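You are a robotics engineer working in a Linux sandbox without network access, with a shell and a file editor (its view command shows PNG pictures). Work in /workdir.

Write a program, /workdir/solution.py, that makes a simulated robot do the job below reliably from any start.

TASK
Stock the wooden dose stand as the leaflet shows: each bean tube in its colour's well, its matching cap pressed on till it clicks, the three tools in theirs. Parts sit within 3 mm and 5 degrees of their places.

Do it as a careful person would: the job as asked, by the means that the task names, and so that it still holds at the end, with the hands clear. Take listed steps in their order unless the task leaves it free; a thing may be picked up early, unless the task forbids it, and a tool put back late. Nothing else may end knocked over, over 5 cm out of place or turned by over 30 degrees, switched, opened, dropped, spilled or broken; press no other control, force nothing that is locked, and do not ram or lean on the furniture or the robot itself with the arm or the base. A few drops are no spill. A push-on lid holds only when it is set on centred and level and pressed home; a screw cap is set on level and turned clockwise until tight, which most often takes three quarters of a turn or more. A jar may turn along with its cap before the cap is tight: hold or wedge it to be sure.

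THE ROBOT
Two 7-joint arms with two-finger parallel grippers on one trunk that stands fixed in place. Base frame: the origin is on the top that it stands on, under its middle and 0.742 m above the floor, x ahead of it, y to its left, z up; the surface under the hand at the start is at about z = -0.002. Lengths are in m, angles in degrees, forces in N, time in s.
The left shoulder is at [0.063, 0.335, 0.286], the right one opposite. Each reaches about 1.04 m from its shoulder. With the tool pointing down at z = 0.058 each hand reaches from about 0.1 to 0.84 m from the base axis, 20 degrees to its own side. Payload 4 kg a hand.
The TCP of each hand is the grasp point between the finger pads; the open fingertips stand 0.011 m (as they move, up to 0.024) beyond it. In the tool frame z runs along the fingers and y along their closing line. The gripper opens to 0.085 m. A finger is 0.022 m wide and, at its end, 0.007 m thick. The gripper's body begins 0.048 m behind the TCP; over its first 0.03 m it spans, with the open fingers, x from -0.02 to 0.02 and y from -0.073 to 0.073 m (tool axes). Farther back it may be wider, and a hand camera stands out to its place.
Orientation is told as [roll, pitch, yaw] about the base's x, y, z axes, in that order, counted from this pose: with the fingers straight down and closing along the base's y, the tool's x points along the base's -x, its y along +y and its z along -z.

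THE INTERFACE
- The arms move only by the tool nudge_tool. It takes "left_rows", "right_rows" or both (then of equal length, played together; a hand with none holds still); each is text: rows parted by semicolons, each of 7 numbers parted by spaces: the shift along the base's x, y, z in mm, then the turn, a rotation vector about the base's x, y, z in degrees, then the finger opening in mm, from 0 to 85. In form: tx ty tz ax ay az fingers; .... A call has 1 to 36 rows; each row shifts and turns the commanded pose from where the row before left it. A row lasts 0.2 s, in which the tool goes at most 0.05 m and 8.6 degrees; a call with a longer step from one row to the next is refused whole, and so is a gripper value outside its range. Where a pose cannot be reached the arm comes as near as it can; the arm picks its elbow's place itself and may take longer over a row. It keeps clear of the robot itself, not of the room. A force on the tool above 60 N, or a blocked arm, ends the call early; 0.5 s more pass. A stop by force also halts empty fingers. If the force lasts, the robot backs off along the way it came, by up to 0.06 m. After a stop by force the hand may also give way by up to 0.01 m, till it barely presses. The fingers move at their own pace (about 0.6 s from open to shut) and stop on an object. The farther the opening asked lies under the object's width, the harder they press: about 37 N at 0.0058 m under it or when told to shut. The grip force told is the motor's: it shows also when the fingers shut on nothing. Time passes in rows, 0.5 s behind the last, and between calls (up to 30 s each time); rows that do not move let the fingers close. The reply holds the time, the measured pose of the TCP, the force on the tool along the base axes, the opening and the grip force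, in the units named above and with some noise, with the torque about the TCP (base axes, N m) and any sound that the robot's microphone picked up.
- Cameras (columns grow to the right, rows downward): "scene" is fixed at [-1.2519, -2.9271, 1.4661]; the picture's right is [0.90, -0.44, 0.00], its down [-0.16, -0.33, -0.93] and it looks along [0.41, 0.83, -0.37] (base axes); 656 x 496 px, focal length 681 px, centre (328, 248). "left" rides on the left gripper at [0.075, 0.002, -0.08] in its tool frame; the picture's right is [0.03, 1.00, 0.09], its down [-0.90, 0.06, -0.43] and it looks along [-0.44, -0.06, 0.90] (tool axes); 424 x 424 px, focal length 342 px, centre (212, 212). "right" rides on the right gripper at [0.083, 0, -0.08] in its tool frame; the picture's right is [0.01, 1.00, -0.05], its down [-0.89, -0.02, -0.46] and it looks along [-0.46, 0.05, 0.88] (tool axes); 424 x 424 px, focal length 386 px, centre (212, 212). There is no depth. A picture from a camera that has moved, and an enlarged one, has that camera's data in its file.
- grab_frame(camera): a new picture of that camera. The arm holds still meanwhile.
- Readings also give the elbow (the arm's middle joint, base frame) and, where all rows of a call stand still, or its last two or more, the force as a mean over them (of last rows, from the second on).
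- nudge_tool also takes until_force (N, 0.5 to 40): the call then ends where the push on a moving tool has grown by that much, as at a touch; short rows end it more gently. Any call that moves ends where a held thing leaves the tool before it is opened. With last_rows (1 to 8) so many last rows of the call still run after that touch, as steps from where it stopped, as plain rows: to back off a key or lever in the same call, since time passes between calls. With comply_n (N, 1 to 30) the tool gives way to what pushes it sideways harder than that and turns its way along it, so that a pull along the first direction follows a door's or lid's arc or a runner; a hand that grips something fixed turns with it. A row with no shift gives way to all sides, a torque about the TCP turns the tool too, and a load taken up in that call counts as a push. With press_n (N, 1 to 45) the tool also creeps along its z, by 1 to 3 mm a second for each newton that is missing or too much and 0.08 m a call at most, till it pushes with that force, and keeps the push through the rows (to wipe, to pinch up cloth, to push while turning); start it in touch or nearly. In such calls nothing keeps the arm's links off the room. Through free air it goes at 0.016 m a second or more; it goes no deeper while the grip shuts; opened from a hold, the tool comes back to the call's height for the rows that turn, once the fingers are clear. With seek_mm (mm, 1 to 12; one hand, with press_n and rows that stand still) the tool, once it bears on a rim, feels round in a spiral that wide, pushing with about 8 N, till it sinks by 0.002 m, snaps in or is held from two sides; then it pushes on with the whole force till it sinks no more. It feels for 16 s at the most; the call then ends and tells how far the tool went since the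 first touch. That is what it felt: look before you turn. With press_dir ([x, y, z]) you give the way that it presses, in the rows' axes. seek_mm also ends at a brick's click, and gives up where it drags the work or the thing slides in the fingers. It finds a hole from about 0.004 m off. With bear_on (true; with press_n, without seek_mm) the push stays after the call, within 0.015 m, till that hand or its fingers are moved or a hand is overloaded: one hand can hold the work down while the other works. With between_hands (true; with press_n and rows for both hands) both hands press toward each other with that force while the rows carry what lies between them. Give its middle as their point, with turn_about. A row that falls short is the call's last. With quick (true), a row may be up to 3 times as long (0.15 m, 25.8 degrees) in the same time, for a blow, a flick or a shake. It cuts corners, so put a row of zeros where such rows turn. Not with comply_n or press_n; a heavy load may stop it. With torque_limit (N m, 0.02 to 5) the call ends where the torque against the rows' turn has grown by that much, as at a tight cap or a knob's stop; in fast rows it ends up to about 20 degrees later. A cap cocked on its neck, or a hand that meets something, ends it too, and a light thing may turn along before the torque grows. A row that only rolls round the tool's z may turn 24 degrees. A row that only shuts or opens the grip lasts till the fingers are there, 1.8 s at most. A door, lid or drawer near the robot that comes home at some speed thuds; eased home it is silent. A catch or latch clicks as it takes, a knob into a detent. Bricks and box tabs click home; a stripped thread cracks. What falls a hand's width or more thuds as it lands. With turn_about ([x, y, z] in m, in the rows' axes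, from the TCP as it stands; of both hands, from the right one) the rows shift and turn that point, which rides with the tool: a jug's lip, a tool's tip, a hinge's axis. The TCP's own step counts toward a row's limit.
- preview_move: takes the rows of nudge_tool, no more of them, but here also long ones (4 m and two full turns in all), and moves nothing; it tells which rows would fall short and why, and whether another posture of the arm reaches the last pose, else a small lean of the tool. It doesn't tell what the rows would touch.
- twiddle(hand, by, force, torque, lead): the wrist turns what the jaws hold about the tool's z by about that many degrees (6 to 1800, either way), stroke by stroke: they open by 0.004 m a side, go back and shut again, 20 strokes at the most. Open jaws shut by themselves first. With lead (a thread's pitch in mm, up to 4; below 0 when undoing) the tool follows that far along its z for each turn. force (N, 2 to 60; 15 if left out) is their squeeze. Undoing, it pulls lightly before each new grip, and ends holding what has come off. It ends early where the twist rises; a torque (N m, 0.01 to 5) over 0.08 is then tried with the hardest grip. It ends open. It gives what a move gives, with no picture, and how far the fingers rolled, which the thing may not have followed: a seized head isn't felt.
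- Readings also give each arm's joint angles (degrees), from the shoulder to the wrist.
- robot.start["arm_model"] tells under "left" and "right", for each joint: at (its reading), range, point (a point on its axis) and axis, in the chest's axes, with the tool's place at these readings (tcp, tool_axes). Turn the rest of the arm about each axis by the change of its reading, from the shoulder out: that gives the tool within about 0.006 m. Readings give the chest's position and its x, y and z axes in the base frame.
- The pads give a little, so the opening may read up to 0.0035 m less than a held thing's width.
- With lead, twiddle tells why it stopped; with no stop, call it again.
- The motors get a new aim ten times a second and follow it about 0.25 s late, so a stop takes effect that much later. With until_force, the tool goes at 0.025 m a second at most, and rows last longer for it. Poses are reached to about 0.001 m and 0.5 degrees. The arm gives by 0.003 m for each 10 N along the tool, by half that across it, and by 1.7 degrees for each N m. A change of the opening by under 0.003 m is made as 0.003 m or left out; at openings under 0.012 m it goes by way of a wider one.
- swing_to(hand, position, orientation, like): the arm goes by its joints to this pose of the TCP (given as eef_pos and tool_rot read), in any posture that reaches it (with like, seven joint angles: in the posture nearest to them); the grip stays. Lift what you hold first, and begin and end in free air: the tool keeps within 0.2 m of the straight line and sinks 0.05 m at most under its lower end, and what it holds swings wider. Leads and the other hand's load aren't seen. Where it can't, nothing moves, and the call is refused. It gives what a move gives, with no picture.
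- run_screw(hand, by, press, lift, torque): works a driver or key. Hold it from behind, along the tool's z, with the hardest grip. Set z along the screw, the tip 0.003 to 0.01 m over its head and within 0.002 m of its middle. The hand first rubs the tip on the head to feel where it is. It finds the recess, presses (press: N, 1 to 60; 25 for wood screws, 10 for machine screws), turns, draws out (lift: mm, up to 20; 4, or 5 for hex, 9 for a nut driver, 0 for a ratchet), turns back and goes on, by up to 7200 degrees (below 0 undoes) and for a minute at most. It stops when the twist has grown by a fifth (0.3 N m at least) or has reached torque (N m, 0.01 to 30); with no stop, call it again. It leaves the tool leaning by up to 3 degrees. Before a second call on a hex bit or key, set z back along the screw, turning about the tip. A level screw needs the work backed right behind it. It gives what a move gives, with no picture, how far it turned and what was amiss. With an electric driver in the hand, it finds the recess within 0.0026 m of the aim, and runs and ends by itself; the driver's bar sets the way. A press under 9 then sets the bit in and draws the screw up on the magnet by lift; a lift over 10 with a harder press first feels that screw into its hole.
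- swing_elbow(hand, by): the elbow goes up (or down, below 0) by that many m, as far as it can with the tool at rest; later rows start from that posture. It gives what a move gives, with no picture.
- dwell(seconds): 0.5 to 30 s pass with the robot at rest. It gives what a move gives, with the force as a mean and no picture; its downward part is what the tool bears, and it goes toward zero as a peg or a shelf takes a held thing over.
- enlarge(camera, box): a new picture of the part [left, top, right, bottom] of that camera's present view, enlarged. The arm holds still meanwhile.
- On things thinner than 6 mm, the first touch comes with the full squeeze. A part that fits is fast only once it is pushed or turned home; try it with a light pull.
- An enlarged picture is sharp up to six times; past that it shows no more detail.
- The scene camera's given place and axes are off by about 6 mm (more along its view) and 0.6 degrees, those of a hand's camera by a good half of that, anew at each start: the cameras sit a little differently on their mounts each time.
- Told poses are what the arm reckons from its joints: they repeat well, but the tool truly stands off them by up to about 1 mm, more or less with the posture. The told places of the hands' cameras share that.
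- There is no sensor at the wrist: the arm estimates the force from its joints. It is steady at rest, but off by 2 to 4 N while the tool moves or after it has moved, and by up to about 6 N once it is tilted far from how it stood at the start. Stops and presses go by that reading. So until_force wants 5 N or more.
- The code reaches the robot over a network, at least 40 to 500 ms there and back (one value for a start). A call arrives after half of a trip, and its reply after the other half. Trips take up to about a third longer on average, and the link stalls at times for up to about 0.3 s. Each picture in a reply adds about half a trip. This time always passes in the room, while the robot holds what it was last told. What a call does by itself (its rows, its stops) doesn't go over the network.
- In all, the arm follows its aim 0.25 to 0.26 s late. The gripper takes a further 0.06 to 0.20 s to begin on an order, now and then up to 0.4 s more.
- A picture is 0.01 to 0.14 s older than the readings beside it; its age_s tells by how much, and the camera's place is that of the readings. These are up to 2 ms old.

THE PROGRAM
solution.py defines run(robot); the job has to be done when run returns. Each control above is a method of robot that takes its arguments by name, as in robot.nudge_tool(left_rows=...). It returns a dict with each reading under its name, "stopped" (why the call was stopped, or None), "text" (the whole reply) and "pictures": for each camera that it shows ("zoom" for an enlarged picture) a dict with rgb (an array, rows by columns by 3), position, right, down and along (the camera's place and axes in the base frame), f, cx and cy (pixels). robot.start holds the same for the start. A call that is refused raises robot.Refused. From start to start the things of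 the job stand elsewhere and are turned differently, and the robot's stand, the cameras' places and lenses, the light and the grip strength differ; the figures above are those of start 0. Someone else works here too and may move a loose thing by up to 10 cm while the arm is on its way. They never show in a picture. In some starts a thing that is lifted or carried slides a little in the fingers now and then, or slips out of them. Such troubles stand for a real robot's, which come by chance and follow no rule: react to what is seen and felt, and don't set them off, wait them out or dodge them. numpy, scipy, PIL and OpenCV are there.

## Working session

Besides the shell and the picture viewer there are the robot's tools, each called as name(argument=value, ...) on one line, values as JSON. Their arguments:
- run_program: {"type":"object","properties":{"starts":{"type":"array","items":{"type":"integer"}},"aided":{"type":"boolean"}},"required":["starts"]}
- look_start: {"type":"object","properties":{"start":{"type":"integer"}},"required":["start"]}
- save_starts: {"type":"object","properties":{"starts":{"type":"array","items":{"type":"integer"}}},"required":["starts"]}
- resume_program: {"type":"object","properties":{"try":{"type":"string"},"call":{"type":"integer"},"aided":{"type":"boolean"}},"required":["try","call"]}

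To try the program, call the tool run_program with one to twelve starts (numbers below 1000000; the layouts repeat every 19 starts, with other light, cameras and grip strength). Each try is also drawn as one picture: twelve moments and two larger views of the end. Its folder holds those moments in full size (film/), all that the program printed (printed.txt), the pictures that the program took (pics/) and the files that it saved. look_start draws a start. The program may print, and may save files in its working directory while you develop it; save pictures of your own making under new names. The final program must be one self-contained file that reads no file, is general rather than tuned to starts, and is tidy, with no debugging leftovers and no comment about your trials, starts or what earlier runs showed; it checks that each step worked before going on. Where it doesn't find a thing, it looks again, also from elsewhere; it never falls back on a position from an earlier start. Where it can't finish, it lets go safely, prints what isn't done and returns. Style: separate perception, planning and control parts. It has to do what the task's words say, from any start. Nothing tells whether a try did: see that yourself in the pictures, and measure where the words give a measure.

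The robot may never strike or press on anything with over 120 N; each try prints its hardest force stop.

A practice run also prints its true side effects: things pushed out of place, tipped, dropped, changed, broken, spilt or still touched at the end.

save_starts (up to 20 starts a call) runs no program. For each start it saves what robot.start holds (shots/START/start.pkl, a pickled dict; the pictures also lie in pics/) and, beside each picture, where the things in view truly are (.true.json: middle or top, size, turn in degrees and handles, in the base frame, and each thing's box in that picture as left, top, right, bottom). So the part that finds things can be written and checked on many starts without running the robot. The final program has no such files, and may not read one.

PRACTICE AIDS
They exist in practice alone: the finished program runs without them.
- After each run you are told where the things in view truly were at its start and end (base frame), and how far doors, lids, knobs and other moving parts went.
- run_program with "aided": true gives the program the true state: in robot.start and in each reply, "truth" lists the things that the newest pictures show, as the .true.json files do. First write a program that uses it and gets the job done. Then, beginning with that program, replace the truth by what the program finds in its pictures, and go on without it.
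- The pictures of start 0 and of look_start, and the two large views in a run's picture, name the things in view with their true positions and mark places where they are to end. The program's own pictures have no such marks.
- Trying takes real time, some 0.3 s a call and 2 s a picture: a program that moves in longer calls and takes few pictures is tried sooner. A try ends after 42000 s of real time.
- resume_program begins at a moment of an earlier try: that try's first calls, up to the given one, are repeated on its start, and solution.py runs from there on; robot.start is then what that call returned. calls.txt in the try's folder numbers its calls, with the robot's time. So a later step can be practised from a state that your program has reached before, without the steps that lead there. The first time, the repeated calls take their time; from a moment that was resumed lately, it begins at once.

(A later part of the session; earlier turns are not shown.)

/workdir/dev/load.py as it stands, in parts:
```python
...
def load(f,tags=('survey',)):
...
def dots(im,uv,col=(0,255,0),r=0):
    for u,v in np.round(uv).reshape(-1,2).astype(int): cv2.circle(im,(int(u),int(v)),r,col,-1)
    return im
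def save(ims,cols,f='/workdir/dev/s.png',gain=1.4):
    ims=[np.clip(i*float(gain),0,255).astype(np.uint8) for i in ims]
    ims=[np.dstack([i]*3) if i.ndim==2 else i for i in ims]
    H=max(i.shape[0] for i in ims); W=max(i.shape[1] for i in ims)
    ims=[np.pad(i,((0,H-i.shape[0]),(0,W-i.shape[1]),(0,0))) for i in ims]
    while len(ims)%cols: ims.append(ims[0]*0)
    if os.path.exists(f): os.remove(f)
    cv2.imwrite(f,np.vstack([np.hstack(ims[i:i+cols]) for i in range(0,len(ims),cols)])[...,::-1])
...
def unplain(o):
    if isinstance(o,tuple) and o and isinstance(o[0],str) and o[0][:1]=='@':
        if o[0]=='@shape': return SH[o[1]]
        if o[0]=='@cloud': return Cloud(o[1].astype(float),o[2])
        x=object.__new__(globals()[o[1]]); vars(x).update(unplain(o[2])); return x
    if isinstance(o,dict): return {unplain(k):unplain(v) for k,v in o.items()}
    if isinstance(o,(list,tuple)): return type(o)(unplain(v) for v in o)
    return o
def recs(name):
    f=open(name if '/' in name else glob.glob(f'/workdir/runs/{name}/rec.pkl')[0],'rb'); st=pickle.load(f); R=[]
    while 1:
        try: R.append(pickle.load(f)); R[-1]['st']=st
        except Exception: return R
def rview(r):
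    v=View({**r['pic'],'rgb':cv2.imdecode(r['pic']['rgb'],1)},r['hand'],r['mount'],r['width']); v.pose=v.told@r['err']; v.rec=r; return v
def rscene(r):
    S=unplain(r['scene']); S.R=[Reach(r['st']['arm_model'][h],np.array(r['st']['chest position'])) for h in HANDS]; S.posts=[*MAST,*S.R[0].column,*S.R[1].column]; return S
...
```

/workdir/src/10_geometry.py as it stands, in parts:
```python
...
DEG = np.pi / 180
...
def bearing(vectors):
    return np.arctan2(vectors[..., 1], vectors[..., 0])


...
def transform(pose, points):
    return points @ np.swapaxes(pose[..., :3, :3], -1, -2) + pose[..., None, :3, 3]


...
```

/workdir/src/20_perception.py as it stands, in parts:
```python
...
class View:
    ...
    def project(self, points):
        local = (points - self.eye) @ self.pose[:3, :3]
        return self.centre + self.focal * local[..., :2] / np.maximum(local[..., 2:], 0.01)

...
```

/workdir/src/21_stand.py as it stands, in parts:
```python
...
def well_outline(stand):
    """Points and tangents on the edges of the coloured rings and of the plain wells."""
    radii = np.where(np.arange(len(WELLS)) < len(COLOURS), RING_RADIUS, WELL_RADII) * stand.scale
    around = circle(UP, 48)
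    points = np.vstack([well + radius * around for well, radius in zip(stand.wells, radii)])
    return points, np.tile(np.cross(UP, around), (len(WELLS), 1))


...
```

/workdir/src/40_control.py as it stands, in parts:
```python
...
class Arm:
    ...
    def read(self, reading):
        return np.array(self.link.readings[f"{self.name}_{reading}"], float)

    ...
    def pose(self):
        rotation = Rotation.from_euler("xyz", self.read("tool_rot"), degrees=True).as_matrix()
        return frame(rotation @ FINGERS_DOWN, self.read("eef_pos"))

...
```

```bash
cd /workdir && cat src/30_planning.py dev/wrap.py dev/load.py dev/sm.py dev/show.py dev/ed.py dev/build.sh
```

```text
# ==================================================================================================
# Planning
# ==================================================================================================

FULL_OPENING = 0.085
LINK_RADIUS = 0.047
ROW_SHIFT = 0.042
ROW_TURN = 8 * DEG

MAST = (
    Rod(np.zeros(3), 0.085 * UP, 0.052),
    Block(frame(), (-0.12, -0.026, 0.08), (0.072, 0.036, 0.105)),
    Rod(np.array([-0.005, 0.0, 0.1]), np.array([-0.2, 0.01, 0.78]), 0.025),
)


@dataclass
class Hull:
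    """Balls in the tool frame that stand for the hand and for what it holds."""
    centres: np.ndarray
    radii: np.ndarray

    def __add__(self, other):
        return Hull(np.vstack([self.centres, other.centres]), np.hstack([self.radii, other.radii]))

    @staticmethod
    def around(points, radius):
        return Hull(points, np.full(len(points), radius))


@lru_cache(maxsize=None)
def hand_hull(opening):
    tool = frame()
    palm = Block(tool, (-0.02, -0.04, -0.1), (0.02, 0.04, -0.048))
    connector = Block(tool, (-0.055, -0.02, -0.125), (-0.03, 0.02, -0.082))
    camera = Block(tool, (0.063, -0.024, -0.12), (0.106, 0.024, -0.076))
    wrist_camera = Block(tool, (0.04, -0.046, -0.175), (0.08, 0.046, -0.13))
    hull = Hull.around(np.outer([-0.125, -0.15, -0.18, -0.21, -0.24], UP), 0.048)
    hull += Hull.around(np.outer([-0.275, -0.31], UP), 0.062)
    for block in (palm, connector, camera, wrist_camera):
        hull += Hull.around(block.points(0.025), 5 * MM)
    for block, step in zip(finger_blocks(opening), itertools.cycle((8, 12, 19, 14, 14))):
        hull += Hull.around(block.points(step * MM), step * MM / 10)
    return hull


def part_hull(part):
    heights = np.linspace(0, part.shape.height, 2 + int(part.shape.height / 0.012))
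    rim = part.scale * circle(part.axis)
    return Hull.around(np.vstack([part.at(height) + part.shape.radius_at(height) * rim
                                  for height in heights]), MM)


def clearance(points, radii, obstacles):
    """The least gap between any ball and any obstacle, for each stack of balls."""
    return np.min([(obstacle.distance(points) - radii).min(axis=-1) for obstacle in obstacles], 0)


class Reach:
    """What one arm can do with its elbow up."""

    def __init__(self, model, chest):
        joints = np.array(model["point"]) + chest
        self.foot = joints[0] * (1, 1, 0)
        self.shoulder = self.foot + joints[1, 2] * UP
        self.upper_arm = norm(joints[3] - joints[1])
        self.forearm = norm(joints[5] - joints[3])
        self.hand = norm(np.array(model["tcp"]) + chest - joints[5])
        self.limits = (np.array(model["range"])[:, 1] - (5, 5, 5, 2, 40, 5, 12)) * DEG
        outward = np.array([UP, joints[5] - joints[3], model["tool_axes"][2]])
        self.senses = np.ones(7)
        self.senses[[0, 4, 6]] = np.sign(dot(np.array(model["axis"])[[0, 4, 6]], outward))
        self.column = (Rod(self.foot, self.shoulder, 0.05),
                       Rod(self.shoulder - 0.07 * UP, self.shoulder + 0.05 * UP, 0.07),
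                       Block(frame(position=self.foot), (-0.05, -0.05, 0), (0.05, 0.05, 0.002)))

    def station(self, direction, radius, height, roll, tilt):
        """The coordinates of a station that is given for the left arm, with angles in degrees."""
        side = np.sign(self.foot[1])
        return np.array([side * direction * DEG, radius, height,
                         np.pi + side * (roll - 180) * DEG, tilt * DEG])

    def wrist(self, poses):
        return poses[..., :3, 3] - self.hand * poses[..., :3, 2]

    def elbow(self, poses):
        line = self.wrist(poses) - self.shoulder
        span = norm(line)
        along = (span ** 2 + self.upper_arm ** 2 - self.forearm ** 2) / (2 * span)
        rise = np.sqrt(np.maximum(self.upper_arm ** 2 - along ** 2, 0))
        line = unit(line)
        return (self.shoulder + along[..., None] * line
                + rise[..., None] * unit(UP - line[..., 2:] * line))

    def joint_angles(self, poses):
        wrist, elbow, fingers = self.wrist(poses), self.elbow(poses), poses[..., :3, 2]
        upper_arm, forearm = elbow - self.shoulder, unit(wrist - elbow)
        direction = bearing(wrist - self.foot)
        elbow_axis, wrist_axis = heading(direction + np.pi / 2), np.cross(forearm, fingers)
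        return self.senses * np.stack([
            direction, angle_about(elbow_axis, UP, upper_arm), np.zeros_like(direction),
            angle_between(upper_arm, forearm), angle_about(forearm, elbow_axis, wrist_axis),
            angle_between(forearm, fingers), angle_about(fingers, -wrist_axis, poses[..., :3, 1])], -1)

    def slack(self, poses):
        """The angle left before a joint comes near its end or the arm near a singular pose."""
        angles = np.abs(self.joint_angles(poses))
        return np.min([(self.limits - angles).min(axis=-1),
                       angles[..., 3] - 25 * DEG, angles[..., 5] - 14 * DEG,
                       angle_between(self.wrist(poses) - self.shoulder, UP) - 20 * DEG], axis=0)

    def clearance(self, poses, hull, obstacles):
        """The least gap of the hand, its load and the arm to the obstacles. The elbow strays from
        its planned place, so gaps count for less toward it."""
        wrist, elbow = self.wrist(poses)[..., None, :], self.elbow(poses)[..., None, :]
        shares = np.linspace(0.2, 1, 5)
        links = np.stack([end + shares[:, None] * (elbow - end) for end in (wrist, self.shoulder)], -2)
        foreign = [obstacle for obstacle in obstacles if obstacle not in self.column]
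        arm = (clearance(links, LINK_RADIUS, foreign) / (2.5 * shares)).min(axis=-1)
        return np.minimum(arm, clearance(transform(poses, hull.centres), hull.radii, obstacles))

    def body(self, pose):
        """The arm as an obstacle to the other one."""
        wrist, elbow, fingers = self.wrist(pose), self.elbow(pose), pose[:3, 2]
        return [*self.column, Rod(self.shoulder, elbow, 0.08), Rod(elbow, wrist, 0.08),
                Rod(wrist - 0.06 * fingers, pose[:3, 3] + 0.03 * fingers, 0.08),
                Block(pose, (0, -0.06, -0.19), (0.12, 0.06, -0.06))]

    def coordinates(self, pose, roll=np.pi):
        """Bearing and radius of the wrist, height of the TCP, roll (nearest to this) and tilt."""
        offset = self.wrist(pose) - self.foot
        yaw, tilt = yaw_and_tilt(pose)
        roll = roll + wrap(yaw - bearing(offset) - roll)
        return np.stack([bearing(offset), norm(offset[..., :2]), pose[..., 2, 3], roll, tilt], -1)

    def pose(self, coordinates):
        direction, radius, height, roll, tilt = np.moveaxis(coordinates, -1, 0)
        pose = tool_pose(self.foot + radius[..., None] * heading(direction), direction + roll, tilt)
        pose[..., :2, 3] += self.hand * pose[..., :2, 2]
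        pose[..., 2, 3] = height
        return pose

    def sweep(self, corners, pace=1.0):
        """Poses a row apart along a polygon in the arm's coordinates, eased in and out."""
        poses = []
        for start, end in zip(corners, corners[1:]):
            fine = self.pose(np.linspace(start, end, 9))
            rows = 8 * max(max(norm(b[:3, 3] - a[:3, 3]) / ROW_SHIFT,
                               norm(rotation_between(a, b)) / ROW_TURN)
                           for a, b in zip(fine, fine[1:]))
            if rows > 0.01 or not poses:
                poses.extend(self.pose(start + eased(rows / pace)[:, None] * (end - start)))
        return np.array(poses)


def eased(rows):
    """Shares of a way that is so many full rows long, with a half step at either end."""
    steps = np.r_[0.5, np.ones(max(int(np.ceil(rows)) - 1, 0)), 0.5]
    return np.cumsum(steps) / steps.sum()




# ---------------------------------------------------------------- dev wrapper
import sys,pickle,time,os,traceback,resource
DEV=dict(drop=0.0,offset=0.0,steps=None,seed=0)
NAMES={TUBE:'bean tube',CAP:'tube cap',MISTER:'bean mister',BRUSH:'grinder brush',FUNNEL:'dosing funnel'}
def plain(o):
    if isinstance(o,Shape): return ('@shape',o.name)
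    if isinstance(o,Cloud): return ('@cloud',o.tree.data.astype('f4'),o.radius)
    if isinstance(o,(Part,Stand,Rod,Block,Palette,Scene,Contact)): return ('@obj',type(o).__name__,plain(vars(o)))
    if isinstance(o,dict): return {plain(k):plain(v) for k,v in o.items()}
    if isinstance(o,(list,tuple)): return type(o)(plain(v) for v in o)
    return o
_run=run
def run(robot):
    real=sys.stdout; sys.stdout=open('log.txt','w',buffering=1); np.set_printoptions(suppress=True,linewidth=200,precision=3)
    G=dict(depth=0,n=0,truth=[],tag=[],crew=None,calls=0,drops=0); rec=open('rec.pkl','wb'); T0=time.time(); rng=np.random.default_rng(DEV['seed']+int(1e4*robot.start['left_eef_pos'][0]))
    pickle.dump({k:robot.start[k] for k in ('arm_model','chest position')},rec)
    def say(*a): print('  '*G['depth']+' '.join(str(x) for x in a))
    def desc(p): return f'{p.shape.name}{p.well}@{p.middle.round(3)} ax{p.axis.round(2)}'
    def err(p):
        c=[t for t in G['truth'] if t['name']==NAMES[p.shape]]
        if not c: return ''
        t=min(c,key=lambda t:norm(np.array(t['centre'])-p.middle)); return f"true-seen {((np.array(t['centre'])-p.middle)/MM).round(1)} tilt {t['tilt']}"
    def show(x):
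        if isinstance(x,Part): return desc(x)
        if isinstance(x,Contact): return f'{G["crew"].active.name} {np.round(np.array(yaw_and_tilt(x.pose))/DEG)} m{x.merit:.2f} o{x.opening:.3f}'+('' if x.stroke is None else f' stroke {x.stroke}')
        if isinstance(x,tuple) and len(x)==2 and isinstance(x[0],Shape): return f'{x[0].name}{x[1]}'
        if isinstance(x,list) and x and isinstance(x[0],View): return f'v{x[0].n}-{x[-1].n}'
        if isinstance(x,(bool,np.bool_)): return str(x)
        return ''
    def trace(cls,name,before=True):
        f=getattr(cls,name)
        def g(self,*a,**k):
            if before: say(name,*filter(None,map(show,a)),'t=%.0f/%.0f'%(G['crew'].link.readings['time_s'],time.time()-T0))
            G['depth']+=1; G['tag'].append(name)
            try: r=f(self,*a,**k)
            finally: G['depth']-=1; G['tag'].pop()
            if not before or r is False: say(name,'->',show(r))
            return r
        setattr(cls,name,g)
    def patch(cls,name):
        def deco(g):
            f=getattr(cls,name); setattr(cls,name,lambda self,*a,**k:g(f,self,*a,**k))
        return deco
    @patch(Crew,'__init__')
    def _(f,self,r): f(self,r); G['crew']=self
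    @patch(Link,'call')
    def _(f,self,c,**k):
        r=f(self,c,**k); G['calls']+=1
        if c=='enlarge': G['truth']=r.get('truth',[]); G['pic']=r['pictures']['zoom']
        elif 'heard' in r['text'] or 'seek_mm' in k or r['stopped'] and 'as was asked' not in r['stopped']:
            say('TEXT',[l[:250] for l in r['text'].split('\n') if not l.startswith(('left','right','chest','time_s'))],'F',r[G['crew'].active.name+'_contact_force'])
        return r
    @patch(Arm,'look')
    def _(f,self):
        v=f(self); v.n=G['n']; G['n']+=1; p=dict(G['pic']); p['rgb']=cv2.imencode('.png',p['rgb'])[1]
        pickle.dump(dict(n=v.n,pic=p,hand=self.name,mount=self.mount,err=self.camera_error,width=self.width,pose=self.pose,truth=G['truth'],tag='/'.join(G['tag']),step=plain(G.get('step')),scene=plain(G['crew'].scene),load=plain(self.load)),rec); rec.flush()
        return v
    @patch(Scene,'best_match')
    def _(f,self,*a,**k): r=f(self,*a,**k); G['score']=r[0]; return r
    @patch(Scene,'follow')
    def _(f,self,step,views):
        p=self.parts[step]; r=f(self,step,views); q=self.parts.get(step,p)
        if len(views)==1 or not r: say('follow',show(step),show(views),r,'%.2f'%G['score'],'moved',((q.middle-p.middle)/MM).round(1),err(q),'' if q.axis[2]>0.99 else q.axis)
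        return r
    @patch(Scene,'find')
    def _(f,self,step,views,*a):
        t=time.time(); s,p=f(self,step,views,*a)
        if 'explore' not in G['tag'] or s<0.8 or p.axis[2]<0.99: say('find',show(views),'%.2f'%s,desc(p),err(p),'%.0fs'%(time.time()-t))
        return s,p
    @patch(Scene,'follow_load')
    def _(f,self,load,view,tool):
        r=f(self,load,view,tool); say('load v%d %.2f'%(view.n,G['score']),'' if r is load else f'SLID {((r.foot-load.foot)/MM).round(1)} {angle_between(r.axis,load.axis)/DEG:.1f}deg',err(r.moved(tool))); return r
    @patch(Scene,'follow_stand')
    def _(f,self,views,*a,**k):
        w=self.stand.wells; r=f(self,views,*a,**k); d=norm(self.stand.wells-w).max()/MM
        if not r or d>1.2: say('stand',show(views),r,'moved %.1f'%d)
        return r
    @patch(Arm,'seek')
    def _(f,self):
        p=self.pose; f(self); say('SEEK went',((self.pose[:3,3]-p[:3,3])@p[:3,:3]/MM).round(1))
    @patch(Arm,'feel')
    def _(f,self,goal,*a):
        if G['tag'][-1]=='insert' and DEV['offset']:
            o=DEV['offset']*rng.uniform(0.3,1)*heading(rng.uniform(0,7)); say('OFFSET',(o@goal[:3,:3]/MM).round(1)); self.slide(shifted(self.aim,o)); goal=shifted(goal,o)
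        r=f(self,goal,*a)
        if r or G['tag'][-1]!='fetch': say('feel',r,'off',((self.pose[:3,3]-goal[:3,3])/MM).round(1))
        return r
    @patch(Arm,'travel')
    def _(f,self,corners):
        if self.load and G['drop'] and G['tag'][-2]=='insert':
            G['drop']=False; G['drops']+=1; P=self.reach.sweep(corners,0.6); k=rng.integers(1,len(P)+1); a=max(k-6,0)
            if a: self.follow(P[:a])
            rows=[r.split() for r in self.rows(P[a:k]).split(';')]
            for r in rows[-3:]: r[-1]='%.1f'%(self.width/MM+14)
            self.link.call('nudge_tool',**{self.name+'_rows':';'.join(' '.join(r) for r in rows)}); self.aim=self.pose
            say('DEVDROP',desc(self.load.moved(self.pose))); self.load=None; self.opening=self.width; raise Setback('dev drop')
        f(self,corners); d=norm(self.read('elbow')-self.reach.elbow(self.pose))
        if d>0.035: say('drift %.3f'%d)
    @patch(Job,'complete')
    def _(f,self,step):
        G['step']=step; G['drop']=rng.random()<DEV['drop']
        if DEV['steps'] and STEPS.index(step) not in DEV['steps']: return True
        return f(self,step)
    for n in ('complete','search','fetch','make_room','insert','lay_over','press_home','finish'): trace(Job,n)
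    trace(Crew,'explore'); trace(Crew,'tour'); trace(Crew,'approach',False)
    try: _run(robot)
    except BaseException: traceback.print_exc(file=sys.stdout)
    say('END calls',G['calls'],'pics',G['n'],'cpu %.0f'%time.process_time(),'real %.0f'%(time.time()-T0),'MB',resource.getrusage(0).ru_maxrss//1024)
    sys.stdout=real
import glob,pickle,sys,time,os,warnings
from scipy.optimize import linear_sum_assignment
for _f in sorted(glob.glob('/workdir/src/*.py')): exec(compile(open(_f).read(),_f,'exec'))
np.set_printoptions(suppress=True,linewidth=200)
NAMES={TUBE:'bean tube',CAP:'tube cap',MISTER:'bean mister',BRUSH:'grinder brush',FUNNEL:'dosing funnel'}
SETS=sorted(glob.glob('/workdir/runs/009_*/survey.pkl')+glob.glob('/workdir/runs/01[34]_*/survey.pkl'))
def load(f,tags=('survey',)):
    d=pickle.load(open(f,'rb')); st=d['start']
    d['mounts']={h:np.linalg.inv(frame(Rotation.from_euler('xyz',st[h+'_tool_rot'],degrees=True).as_matrix()@FINGERS_DOWN,st[h+'_eef_pos']))@camera_pose(st['pictures'][h]) for h in HANDS}
    d['err']={h:frame() for h in HANDS}
    g=lambda n:min([t for t in d['truth'] if t['name']==n],key=lambda t:t['centre'][2]); tt=[g(n) for n in NAMES.values()]
    c=f[:-4]+'.cal'
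    if not os.path.exists(c):
        views=[view_of(d,v) for v in d['views'] if v.get('tag','survey')=='survey']
        floor=np.mean([[t['foot_top_z'][0],t['centre'][2]-t['size'][2]/2,t['foot_top_z'][1]-t['size'][2]] for t in (tt[0],tt[1],tt[4])])
        s=find_stand(views); s.pose[2,3]=d['stand'][0][2,3] if 'stand' in d else floor+0.0412*tt[0]['size'][2]/0.1005
        s,err=calibrate(views,s); pickle.dump((s.pose,s.scale,err),open(c,'wb'))
    p,sc,d['err']=pickle.load(open(c,'rb')); d['stand']=Stand(p,sc)
    return d,[view_of(d,v) for v in d['views'] if v.get('tag','survey') in tags]
def view_of(d,v,fine=False):
    w=View(join_quarters(v['pics'][0],v['pics'][1:]) if fine else v['pics'][0],v['hand'],d['mounts'][v['hand']],min(v.get('width',0.085),0.085)); w.pose=w.told@d['err'][v['hand']]; w.rec=v
    return w
def mosaic(views,z,step=0.002):
    xs=np.arange(0.9,-0.1,-step); ys=np.arange(0.7,-0.65,-step)
    return np.nan_to_num(overlay(views,lattice(xs,ys,[z]).reshape(len(xs),len(ys),3)))
def mpx(p,step=0.002): return np.stack([(0.7-p[...,1])/step,(0.9-p[...,0])/step],-1)
def dots(im,uv,col=(0,255,0),r=0):
    for u,v in np.round(uv).reshape(-1,2).astype(int): cv2.circle(im,(int(u),int(v)),r,col,-1)
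    return im
def save(ims,cols,f='/workdir/dev/s.png',gain=1.4):
    ims=[np.clip(i*float(gain),0,255).astype(np.uint8) for i in ims]
    ims=[np.dstack([i]*3) if i.ndim==2 else i for i in ims]
    H=max(i.shape[0] for i in ims); W=max(i.shape[1] for i in ims)
    ims=[np.pad(i,((0,H-i.shape[0]),(0,W-i.shape[1]),(0,0))) for i in ims]
    while len(ims)%cols: ims.append(ims[0]*0)
    if os.path.exists(f): os.remove(f)
    cv2.imwrite(f,np.vstack([np.hstack(ims[i:i+cols]) for i in range(0,len(ims),cols)])[...,::-1])
LITE=sorted(glob.glob('/workdir/dev/data/*.pkl'))
def lite(f,tags=('survey','park')):
    d=pickle.load(open(f if '/' in f else f'/workdir/dev/data/{f}.pkl','rb')); d['stand']=Stand(*d['stand'])
    return d,[view_of(d,v) for v in d['views'] if v.get('tag','survey') in tags]
SH={s.name:s for s in NAMES}
def tpart(d,t):
    sh=[s for s in NAMES if NAMES[s]==t['name']][0]
    return Part(sh,d['stand'].scale,np.r_[t['centre'][:2],(t['foot_top_z'][0]+t['centre'][2]-t['size'][2]/2+t['foot_top_z'][1]-t['size'][2])/3],UP)
def target(d,v):
    sh=SH[v.rec['tag'].split()[0][:-1]]; c=[t for t in v.rec['truth'] if t['name']==NAMES[sh]]
    if not c: return None,None
    t=min(c,key=lambda t:norm(np.array(t['centre'][:2])-v.rec['pose'][:2,3])); return tpart(d,t),t
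def crop(v,p,size=500,half=None,draw=True,others=()):
    c=v.project(p.middle); h=half or 0.6*np.ptp(v.project(part_hull(p).centres),axis=0).max(); k=size/2/h
    M=np.array([[k,0,size/2-k*c[0]],[0,k,size/2-k*c[1]]]); im=cv2.warpAffine(v.rgb,M,(size,size),flags=cv2.INTER_CUBIC)
    im*=150/np.percentile(im,90)
    for q,col in zip(([p] if draw else [])+list(others),((0,255,0),(255,0,0),(0,0,255))):
        P=facing(q,v.eye); pts,_=outline(q.shape,(v.eye-q.foot)@P[:3,:3]/q.scale,160); dots(im,v.project(transform(P,pts*q.scale))*k+M[:,2],col,1 if size>300 else 0)
    return im
def true_parts(d,V,pal,T=None):
    parts={}
    for sh in NAMES:
        P=[tpart(d,t) for t in (T or d['truth']) if t['name']==NAMES[sh]]
        P=[p for i,p in enumerate(P) if all(norm(p.foot-q.foot)>0.005 for q in P[:i])]
        if sh in (TUBE,CAP):
            G=Part(sh,P[0].scale,np.array([p.foot for p in P]),np.tile(UP,(len(P),1))); C=[]
            for w in range(7):
                s,n=np.sum([evidence(v,G,[pal.likeness(v,m,w) for m in sh.cues],G.foot[:,2]) for v in V],0); C.append(-(s/(n+1e-6))[-1]*(0.3 if w==6 else 1))
            for w,i in zip(*linear_sum_assignment(np.array(C))): P[i].well=w; parts[sh,w]=P[i]
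        elif P: w={MISTER:7,BRUSH:8,FUNNEL:9}[sh]; P[0].well=w; parts[sh,w]=P[0]
    return parts
def scene_of(d,V):
    R=[Reach(d['start']['arm_model'][h],np.array(d['start']['chest position'])) for h in HANDS]
    S=Scene([v for v in V if v.eye[2]>0.4],d['stand'],[*MAST,*R[0].column,*R[1].column]); S.holder=find_holder([v for v in V if v.eye[2]>0.4],S.stand); S.R=R
    return S
TP=pickle.load(open('/workdir/dev/true.pkl','rb'))
def fill(S,f):
    S.parts={(SH[k[0]],k[1]):Part(SH[k[0]],S.stand.scale,p,UP,k[1]) for k,p in TP[f if '/' in f else f'/workdir/dev/data/{f}.pkl'].items()}
import traceback
def _hook(t,e,tb): print(' < '.join(f'{os.path.basename(x.filename)}:{x.lineno}' for x in traceback.extract_tb(tb)[::-1][:6]),repr(e)[:300])
sys.excepthook=_hook
def cached(name):
    S=pickle.load(open(f'/workdir/dev/cache/{name}.pkl','rb'))
    S.parts={(SH[k[0].name],k[1]):replace(p,shape=SH[k[0].name]) for k,p in S.parts.items()}
    return S
def planner_of(S,i,*but):
    return Planner(S.R[i],[*S.obstacles(*but),*S.R[1-i].body(S.R[1-i].pose(S.R[1-i].station(-16,.30,.65,180,40)))],S.floor)
def unplain(o):
    if isinstance(o,tuple) and o and isinstance(o[0],str) and o[0][:1]=='@':
        if o[0]=='@shape': return SH[o[1]]
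        if o[0]=='@cloud': return Cloud(o[1].astype(float),o[2])
        x=object.__new__(globals()[o[1]]); vars(x).update(unplain(o[2])); return x
    if isinstance(o,dict): return {unplain(k):unplain(v) for k,v in o.items()}
    if isinstance(o,(list,tuple)): return type(o)(unplain(v) for v in o)
    return o
def recs(name):
    f=open(name if '/' in name else glob.glob(f'/workdir/runs/{name}/rec.pkl')[0],'rb'); st=pickle.load(f); R=[]
    while 1:
        try: R.append(pickle.load(f)); R[-1]['st']=st
        except Exception: return R
def rview(r):
    v=View({**r['pic'],'rgb':cv2.imdecode(r['pic']['rgb'],1)},r['hand'],r['mount'],r['width']); v.pose=v.told@r['err']; v.rec=r; return v
def rscene(r):
    S=unplain(r['scene']); S.R=[Reach(r['st']['arm_model'][h],np.array(r['st']['chest position'])) for h in HANDS]; S.posts=[*MAST,*S.R[0].column,*S.R[1].column]; return S
def rtrue(r,p):
    c=[t for t in r['truth'] if t['name']==NAMES[p.shape]]
    return min(c,key=lambda t:norm(np.array(t['centre'])-p.middle)) if c else None
import sys,re,glob
# usage: sm.py run_glob [max lines per step] [step filter]
N=int(sys.argv[2]) if len(sys.argv)>2 else 0
for f in sorted(glob.glob(f'/workdir/runs/{sys.argv[1]}/log.txt')):
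    s=open(f).read(); B=re.split(r'\n(?=complete |finish )',s); print('##',f.split('/')[-2],' | '.join(s.strip().split('\n')[-2:]))
    out=[]
    for b in B:
        name=b.split()[1] if b.startswith('complete') else b.split()[0]
        flags=[f'{k}{b.count(k) if b.count(k)>1 else ""}' for k in ('SLID','SEEK','slipped','DEVDROP','search','make_room','lay_over','tour','blocked','Traceback','not click','not seen','not where','met some','not close','no way','stand v','refused','reach','above 60') if k in b and not (k=='tour' and name=='explore' and b.count(k)==1)]
        if flags: out.append(name+':'+','.join(flags))
        if N and (len(sys.argv)>3 and name in sys.argv[3:] or len(sys.argv)<=3 and ('search' in b or 'Traceback' in b)):
            L=[re.sub(r' t=\S+','',re.sub(r'\s+',' ',l)).replace('[ ','[').replace(' ]',']').replace('true-seen','e').strip()[:150] for l in b.split('\n') if not re.search(r'drift|-> *$|insert -> False|went since',l)]
            L=[l for i,l in enumerate(L) if i==0 or l!=L[i-1]]
            print(' / '.join(L[:N]))
    print('  '+'  '.join(out))
exec(open('/workdir/dev/load.py').read())
# show.py cols size run:n ...   green = believed before the look, red = truth (same axis)
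ims=[]; C={}
for a in sys.argv[3:]:
    f,n=a.split(':'); full=n.endswith('f'); r=C.setdefault(f,None) or recs(f.replace('_','*start')); C[f]=r; r=r[int(n.strip('f'))]; v=rview(r); S=rscene(r); st=unplain(r['step'])
    p=unplain(r['load']).moved(r['pose']) if r['load'] else S.parts.get(st) or replace(S.stand.seat(*st),foot=S.last_places[st])
    t=rtrue(r,p); q=[replace(p,foot=p.foot+t['centre']-p.middle)] if t and norm(t['centre']-p.middle)>0.002 else []
    im=cv2.resize(v.rgb,(int(sys.argv[2]),)*2) if full else crop(v,p,int(sys.argv[2]),half=0.75*np.ptp(v.project(part_hull(p).centres),axis=0).max(),others=q)
    cv2.putText(im,a,(4,16),0,0.55,(255,255,0),1); ims.append(im)
save(ims,int(sys.argv[1]),gain=1.3)
import glob
def sub(a,b,f=None):
    fs=[x for x in ([f] if f else sorted(glob.glob('/workdir/src/*.py'))) if a in open(x).read()]
    assert len(fs)==1 and open(fs[0]).read().count(a)==1,('no unique match',a[:80],fs)
    s=open(fs[0]).read(); open(fs[0],'w').write(s.replace(a,b))
def between(a,b,new,f=None):
    """replace from start marker a (inclusive) to marker b (exclusive)"""
    fs=[x for x in ([f] if f else sorted(glob.glob('/workdir/src/*.py'))) if a in open(x).read()]
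    assert len(fs)==1 and open(fs[0]).read().count(a)==1,('no unique match',a[:80],fs)
    s=open(fs[0]).read(); i=s.index(a); j=s.index(b,i+len(a)) if b else len(s)
    open(fs[0],'w').write(s[:i]+new+s[j:])
# usage: sh dev/build.sh ["DEV.update(...)"]   (no args: final build)
cd /workdir; if [ $# -eq 0 ]; then cat src/*.py > solution.py; else (cat src/*.py dev/wrap.py; echo "$1") > solution.py; fi; python3 -m py_compile solution.py; rm -rf __pycache__
```

```bash
cd /workdir && python3 dev/sm.py '016*' 40 funnel9 brush8 | cut -c1-3500; cat dev/inhand.py; cat dev/two.sh; cat dev/scene_t.py
```

```text
## 016_start20 The stand is stocked. | END calls 794 pics 112 cpu 64 real 933 MB 479
complete funnel9 / fetch funnel9 / approach -> left [-222. -0.] m1.28 o0.064 / follow funnel9 v75-75 True 0.96 moved [-3.5 1.9 -0.] e [2.6 -2.1 -0.2] tilt 0 / fetch funnel9 / approach -> left [-222. -0.] m1.28 o0.064 / follow funnel9 v76-76 True 1.04 moved [-0.4 -0.2 -0.] e [3. -1.9 -0.2] tilt 0 / insert / approach -> left [-192. 0.] m1.24 o0.054 / load v78 0.95 SLID [6.4 0.4 1.6] 1.3deg e [-0.2 0.3 1.8] tilt 0 / feel True off [-0.4 0.3 7.] / follow funnel9 v79-79 True 1.06 moved [-0.5 0.2 -0.2] e [-0.3 0.9 0.8] tilt 0
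complete brush8 / fetch brush8 / approach -> left [-144. -0.] m1.28 o0.034 / follow brush8 v80-80 True 1.26 moved [-0.3 -0. -0.1] e [-1. 0.2 0.3] tilt 0 / insert / approach -> left [-186. -0.] m1.22 o0.024 / load v82 0.71 SLID [3.8 -0.4 4.7] 6.1deg e [0.7 0.5 5.4] tilt 0 / insert / approach -> left [-180. -6.] m1.23 o0.024 / load v83 0.72 SLID [7.4 0.1 -0.5] 5.2deg e [-1.3 -0.2 6.2] tilt 6 / insert / approach -> left [-174. -11.] m1.23 o0.024 / load v84 0.82 SLID [-3.6 0.6 2.7] 0.7deg e [2.1 0.5 7.7] tilt 11 / feel True off [0.2 -0.5 25.7] / SEEK went [-3. 1.8 5.9] / follow brush8 v85-85 False 0.01 moved [0. 0. 0.] e [14.4 16.8 -18.3] tilt 89 / brush: it is not seen in its seat / search brush8 / find v86-89 0.98 brush8@[0.329 -0.015 0.043] ax[0.96 0.29 0.02] e [-0.7 0.5 -0.] tilt 89 4s / find v90-93 0.63 brush8@[0.339 -0.013 0.043] ax[0.97 0.22 0.02] e [-11.4 -0.6 0.3] tilt 89 4s / fetch brush8 / approach -> left [-167. 12.] m-1.26 o0.034 / follow brush8 v94-94 True 1.07 moved [-10.3 -1.5 0.] e [-1.1 1. 0.3] tilt 89 [0.962 0.274 0.02] / fetch brush8 / approach -> left [-164. 12.] m-1.21 o0.034 / follow brush8 v95-95 True 1.09 moved [-0.2 0.5 0.] e [-0.9 0.4 0.2] tilt 89 [0.957 0.289 0.02] / insert / lay_over / approach -> left [-198. 11.] m2.09 o0.024 / feel True off [-0.5 -0.4 7.1] / find v100-103 1.30 brush8@[0.17 -0.179 0.002] ax[0.95 -0.3 0.02] e [0. -0.3 0.7] tilt 89 1s / fetch brush8 / approach -> right [-197. -36.] m0.73 o0.034 / follow brush8 v104-104 True 1.34 moved [-1.1 0.2 -0.2] e [1.1 -0.4 0.8] tilt 89 [0.953 -0.303 0.022] / insert / approach -> right [-210. 52.] m1.15 o0.024 / load v106 0.96 e [-0.4 -0.4 2.] tilt 0 / feel True off [0.8 0.4 6.6] / follow brush8 v107-107 True 0.83 moved [-0.9 0.2 -0.] e [0.5 0.3 0.7] tilt 0
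  tube2:SLID  tube3:SLID2  funnel9:SLID  brush8:SLID3,SEEK,search,lay_over,not seen  mister7:SLID
## 016_start21 Not done: mister | END calls 2624 pics 462 cpu 195 real 2650 MB 479
complete funnel9 / fetch funnel9 / approach -> right [-186. -12.] m1.09 o0.067 / follow funnel9 v103-103 True 0.90 moved [-0.8 0.2 0.1] e [1.1 -0.5 0.4] tilt 0 / insert / approach -> right [-186. -12.] m1.22 o0.057 / load v105 0.72 e [0.2 -0.1 0.6] tilt 0 / feel True off [-0.5 -0.6 7.6] / follow funnel9 v106-106 True 1.05 moved [1. -0.5 -0.1] e [-0.9 0.2 0.2] tilt 0
complete brush8 / fetch brush8 / approach -> right [-162. -0.] m1.29 o0.035 / follow brush8 v107-107 True 1.30 moved [-0.5 0.3 -0.] e [0.5 -0.2 1.7] tilt 0 / insert / approach -> right [-168. -0.] m1.23 o0.025 / load v109 0.82 SLID [-0.9 0.7 0.] 0.6deg e [0.4 -0.1 1.7] tilt 0 / feel True off [-0.6 -0.2 7.] / follow brush8 v110-110 True 0.72 moved [0.5 -0. -0.1] e [-0.5 -0.5 0.1] tilt 0
  cap0:search,not close  cap2:SLID,lay_over  tube5:SLID  tube6:search,not where  brush8:SLID  mister7:SLID3,slipped2,search3,lay_over17  mister7:slipped,search,lay_over20
## 016_start33 The stand is stocked. | END calls 1065 pics 147 cpu 71 real 1595 MB 479
complete funnel9 / fetch funnel9 / approach -> left [-204. -0.] m1.24 o0.067 / follow funnel9 v88-88 True 0.98 moved [-4.5 2.2 -0.] e [4.1 -2. 0.5] tilt 0 / fetch funnel9 / approach -> left [-210. -0.] m1.24 o0.067 / follow funnel9 v89-89 True 1.03 moved [0.8 0.3 -0.] e [3.3 -2.3 0.5] tilt 0 / insert / approach -> left [-192. -0.] m1.25 o0.057 / load v91 0.86 SLID [4.9 -0. 1.2] 0.5deg e [0.5 -0.8 2.2] tilt 0 / feel True off [0.6 -1.2 23.5] / funnel: stopped in row 2 (left hand): it sank and bears again, or is held from two sides; the commanded pose is now the measured one / insert / approach -> left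 [-192. 0.] m1.25 o0.057 / load v92 0.96 e [0.4 -0.5 1.5] tilt 1 / feel True off [0.4 -0.6 23.3] / funnel: stopped in row 2 (left hand): it sank and bears again, or is held from two sides; the commanded pose is now the measured one / insert / approach -> left [-192. 0.] m1.25 o0.057 / load v93 0.94 e [0.5 -0.1 2.5] tilt 1 / feel True off [0.6 -0.7 23.4] / SEEK went [5.5 -5. -0.3] / insert / approach -> left [-192. 0.] m1.25 o0.057 / load v94 0.94 e [0. -0.2 2.3] tilt 0 / feel True off [-0.1 -0.2 23.3] / funnel: stopped in row 2 (left hand): it sank and bears again, or is held from two sides; the commanded pose is now the measured one / insert / approach -> left [-192. 0.] m1.25 o0.057 / stand v95-95 True moved 2.7 / load v95 0.93 e [0.6 -1.1 1.7] tilt 1 / feel True off [0. -0.4 23.4] / funnel: stopped in row 2 (left hand): it sank and bears again, or is held from two sides; the commanded pose is now the measured one / insert / approach -> left [-192. 0.] m1.25 o0.057 / load v96 0.97 e [0.7 -1. 1.5] tilt 0 / feel True off [-0.1 0.1 23.5] / funnel: stopped in row 2 (left hand): it sank and bears again, or is held from two sides; the commanded pose is now the measured one / insert / approach -> left [-192. 0.] m1.25 o0.057
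complete brush8 / fetch brush8 / approach -> left [-126. -0.] m1.27 o0.035 / follow brush8 v137-137 True 1.19 moved [-0.1 0.3 -0.1] e [0.6 -0.4 0.9] tilt 0 / insert / approach -> left [-180. 0.] m1.22 o0.025 / stand v139-139 True moved 2.3 / load v139 0.64 SLID [-4.6 -0.3 -0.5] 3.6deg e [0.4 -0.3 0.5] tilt 0 / feel True off [-0.4 -0.6 35.1] / brush: stopped in row 2 (left hand): it sank and bears again, or is held from two sides; the commanded pose is now the measured one / insert / approach -> left [-186. 4.] m1.22 o0.025 / stand v140-140 True moved 5.7 / load v140 0.79 SLID [7.5 2. -7.7] 3.0deg e [-3.3 -0.4 -4.9] tilt 5 / feel True off [0.1 0. 13.7] / follow brush8 v141-141 True 0.83 moved [-0.8 0.2 -0.1] e [-1.2 -0.5 0.9] tilt 0
  tube4:SLID  cap1:SLID,SEEK  tube5:SLID  tube6:search,not seen  cap5:search,not where  funnel9:SLID2,SEEK5,lay_over,stand v16  brush8:SLID2,stand v2  mister7:SLID2,stand v2
exec(open('/workdir/dev/load.py').read())
def cases():
    for f in sorted(glob.glob('/workdir/runs/016*/rec.pkl')):
        R=recs(f)[:130]
        for a,r in zip(R,R[1:]):
            if r['load'] is None or not a['tag'].endswith('fetch'): continue
            p=unplain(r['load']).moved(r['pose']); t=rtrue(r,p)
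            if t['tilt']>1: continue
            if norm(t['centre']-p.middle)>1.7*MM: p.foot=p.foot+t['centre']-p.middle
            yield rscene(r),rview(r),p,r['pose']
    for n in ('013_0','014_20','014_21','014_28','014_32','014_33','014_34'):
        S=cached(n); S.parts={}; d,V=lite(n,[f'{s.name}{w} over' for s,w in STEPS if w>4 or w==1])
        for v in V:
            tag=v.rec['tag'].split()[0]; p=Part(SH[tag[:-1]],S.stand.scale,v.rec['pose'][:3,3]-0.05*UP*(tag[0]!='c'),UP,int(tag[-1])); t=rtrue(v.rec,p)
            if t and t['tilt']<=1: p.foot=p.foot+t['centre']-p.middle; yield S,v,p,v.rec['pose']
exec(sys.argv[2].split('|')[int(sys.argv[1])])
rng=np.random.default_rng(0); E={}
for S,v,p,T in cases():
    yaw=yaw_and_tilt(T)[0]; A=turned(yaw)
    for k in range(4):
        d=(rng.uniform(2,6)*heading(rng.uniform(0,7))[[0,2,1]]*MM if k else 0*UP)*(1,1,k<3); a=rng.uniform(-6,6)*DEG*(k>0); Rm=A@turned(0,a)@A.T
        b=p.moved(frame(Rm,p.grip-Rm@p.grip+A@d)); q=follow_load(b,v,S.stand,yaw,k==3)
        E.setdefault((p.shape.name,['none','slid','slid','felt'][k]),[]).append([*((q.foot-p.foot)@A/MM),angle_between(q.axis,p.axis)/DEG])
for s in SH:
    print(s.ljust(6),len(E[s,'none']),*[f"{k} {np.sqrt(np.mean(np.square(E[s,k]),0)).round(1)} {np.abs(E[s,k]).max(0).round(1)}" for k in ('none','slid','felt')])
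(timeout 560 python3 $1 0 $2 > /tmp/o1 2>&1 & timeout 560 python3 $1 1 $2 > /tmp/o2 2>&1; wait; cat /tmp/o1 /tmp/o2)
exec(open('/workdir/dev/load.py').read())
TP=pickle.load(open('/workdir/dev/true.pkl','rb')); ims=[]
of=Scene.find
def find(self,step,views):
    t0=time.time(); s,p=of(self,step,views); t=TP[f].get((step[0].name,step[1]),p.foot); e=norm(p.foot-t)/MM
    if s<0.8 or e>2 or p.axis[2]<0.99 or time.time()-t0>6: print('   ',step[0].name,step[1],'%.2f err %.1f az %.2f %.0fs'%(s,e,p.axis[2],time.time()-t0))
    return s,p
Scene.find=find
for f in LITE[int(sys.argv[1])::2]:
    d,V=lite(f); s=d['stand']; t0=time.time()
    R=[Reach(d['start']['arm_model'][h],np.array(d['start']['chest position'])) for h in HANDS]
    S=Scene([v for v in V if v.eye[2]>0.4],s,[*MAST,*R[0].column,*R[1].column]); t1=time.time(); S.survey(V)
    print(f[-10:],len(S.parts),'%.0f+%.0fs'%(t1-t0,time.time()-t1),[b.pose[:2,3].round(3) for b in S.leaflets[1:]],S.holder[0].pose[:2,3].round(3),flush=True)
    m=mosaic([v for v in V if v.eye[2]>0.4],s.table_height)*1.2
    for b in S.leaflets[1:]: dots(m,mpx(b.pose[:3,3]),(255,0,0),3)
    ims.append(m[30:300,400:])
save(ims,8,f'/tmp/m{sys.argv[1]}.png',gain=1)
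```

```bash
cd /workdir && grep -n "TEXT\|SEEK\|feel\|stand v" runs/016_start33/log.txt | sed -n '/23.5/,$p' | cut -c1-520 | head -40; grep -h -A2 -B1 "seek\|spiral\|felt" runs/016_start20/log.txt | cut -c1-600 | head
```

```text
190:    feel True off [ 0.6 -1.2 23.5]
191:    TEXT ['the left tool went since the first touch: [-0.0027, 0.0008, -0.0172]', 'stopped in row 2 (left hand): it sank and bears again, or is held from two sides; the commanded pose is now the measured one'] F [0.2, 1.1, 0.2]
196:    feel True off [ 0.4 -0.6 23.3]
197:    TEXT ['the left tool went since the first touch: [-0.0022, 0.0009, -0.0172]', 'stopped in row 2 (left hand): it sank and bears again, or is held from two sides; the commanded pose is now the measured one'] F [0.9, 1.6, 0.1]
202:    feel True off [ 0.6 -0.7 23.4]
203:    TEXT ['the left tool went since the first touch: [0.0061, 0.004, 0.0002]'] F [3.3, 0.2, 7.4]
204:    SEEK went [ 5.5 -5.  -0.3]
209:    feel True off [-0.1 -0.2 23.3]
210:    TEXT ['the left tool went since the first touch: [-0.0038, 0.0022, 0.0001]', 'stopped in row 2 (left hand): it sank and bears again, or is held from two sides; the commanded pose is now the measured one'] F [-0.1, -0.7, 0.1]
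214:    stand v95-95 True moved 2.7
216:    feel True off [ 0.  -0.4 23.4]
217:    TEXT ['the left tool went since the first touch: [-0.0003, 0.0006, -0.0171]', 'stopped in row 2 (left hand): it sank and bears again, or is held from two sides; the commanded pose is now the measured one'] F [1.1, -0.7, -0.8]
222:    feel True off [-0.1  0.1 23.5]
223:    TEXT ['the left tool went since the first touch: [-0.0003, -0.0003, -0.0168]', 'stopped in row 2 (left hand): it sank and bears again, or is held from two sides; the commanded pose is now the measured one'] F [0.3, 0.3, 0.2]
228:    feel True off [-0.4 -0.1 22.9]
229:    TEXT ['the left tool went since the first touch: [-0.0056, 0.0039, 0.0002]', 'stopped in row 2 (left hand): it sank and bears again, or is held from two sides; the commanded pose is now the measured one'] F [1.7, -0.5, -1.5]
233:    stand v98-98 False moved 0.0
234:    stand v99-102 False moved 0.0
235:    stand v99-102 False moved 0.0
238:    feel True off [-0.1  0.1 23.6]
239:    TEXT ['the left tool went since the first touch: [-0.0003, 0.0002, 0.0]'] F [0.0, -1.2, 6.3]
240:    SEEK went [-0.2 -0.2 -0. ]
244:    stand v104-104 False moved 0.0
245:    stand v105-108 False moved 0.0
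246:    stand v105-108 False moved 0.0
249:    feel True off [-0.2 -0.3 23.9]
250:    TEXT ['the left tool went since the first touch: [-0.0005, -0.0001, 0.0]'] F [1.3, -1.8, 5.8]
251:    SEEK went [-0.4  0.2  0.1]
255:    stand v110-110 False moved 0.0
256:    stand v111-114 False moved 0.0
257:    stand v111-114 False moved 0.0
260:    feel True off [ 0.2  0.3 23.8]
261:    TEXT ['the left tool went since the first touch: [0.0002, 0.0003, 0.0]'] F [0.3, -1.5, 7.5]
262:    SEEK went [0.2 0.4 0. ]
266:    feel True off [-0.6  0.1  6.5]
273:    stand v122-122 False moved 0.0
274:    stand v123-126 False moved 0.0
275:    stand v123-126 False moved 0.0
278:    feel True off [ 0.4 -0.2 25.2]
279:    TEXT ['the left tool went since the first touch: [-0.0009, -0.0001, 0.0]'] F [0.5, -1.3, 6.9]
```

```bash
cd /workdir && cat > /tmp/a.py <<'E'
exec(open('/workdir/dev/load.py').read())
for name in ('016*start33','016*start20','016*start21'):
    R=recs(name)[:150]; last=None
    for r in R:
        t=[t for t in r['truth'] if 'stand' in t['name']]
        if not t or r['scene'] is None: continue
        S=unplain(r['scene'][2]['stand']); c=transform(S.pose,np.array([[-0.006,0,0]])*S.scale)[0]
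        cur=(tuple(t[0]['centre']),t[0].get('turn'))
        if cur!=last: print(r['n'],r['tag'],r['step'],t[0]['centre'],t[0].get('turn'),'believed',c.round(4),round(bearing(S.pose[:3,0])/DEG,2))
        last=cur
    print(t)
E
python3 /tmp/a.py
```

```text
26 complete/fetch (('@shape', 'tube'), 2) [0.37, -0.041, 0.019] None believed [ 0.3709 -0.0404  0.0395] -2.91
116 complete/lay_over (('@shape', 'funnel'), 9) [0.366, -0.035, 0.019] None believed [ 0.3687 -0.0399  0.0395] -3.2
[]
18 complete/fetch (('@shape', 'tube'), 0) [0.337, 0.023, 0.016] None believed [0.3386 0.0231 0.0358] 0.16
[]
18 complete/fetch (('@shape', 'tube'), 0) [0.289, -0.029, 0.015] None believed [ 0.2893 -0.029   0.0359] 3.03
[{'name': 'dose stand', 'centre': [0.289, -0.029, 0.015], 'size': [0.297, 0.139, 0.043], 'yaw': -87.0, 'tilt': 0, 'foot_top_z': [-0.006, 0.036]}]
```

```bash
cd /workdir && cat > /tmp/a.py <<'E'
exec(open('/workdir/dev/load.py').read())
R=recs('016*start33'); ims=[]
for n in (91,95,98,100,139,140):
    r=R[n]; v=rview(r); S=rscene(r); im=cv2.resize(v.rgb,None,fx=1.4,fy=1.4,interpolation=cv2.INTER_CUBIC)
    pts,_=well_outline(S.stand); dots(im,(v.project(pts[::2])+.5)*1.4-.5,(0,255,0),1); ims.append(im)
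save(ims,3,gain=1.2)
E
python3 /tmp/a.py
```

```text
(no output)
```

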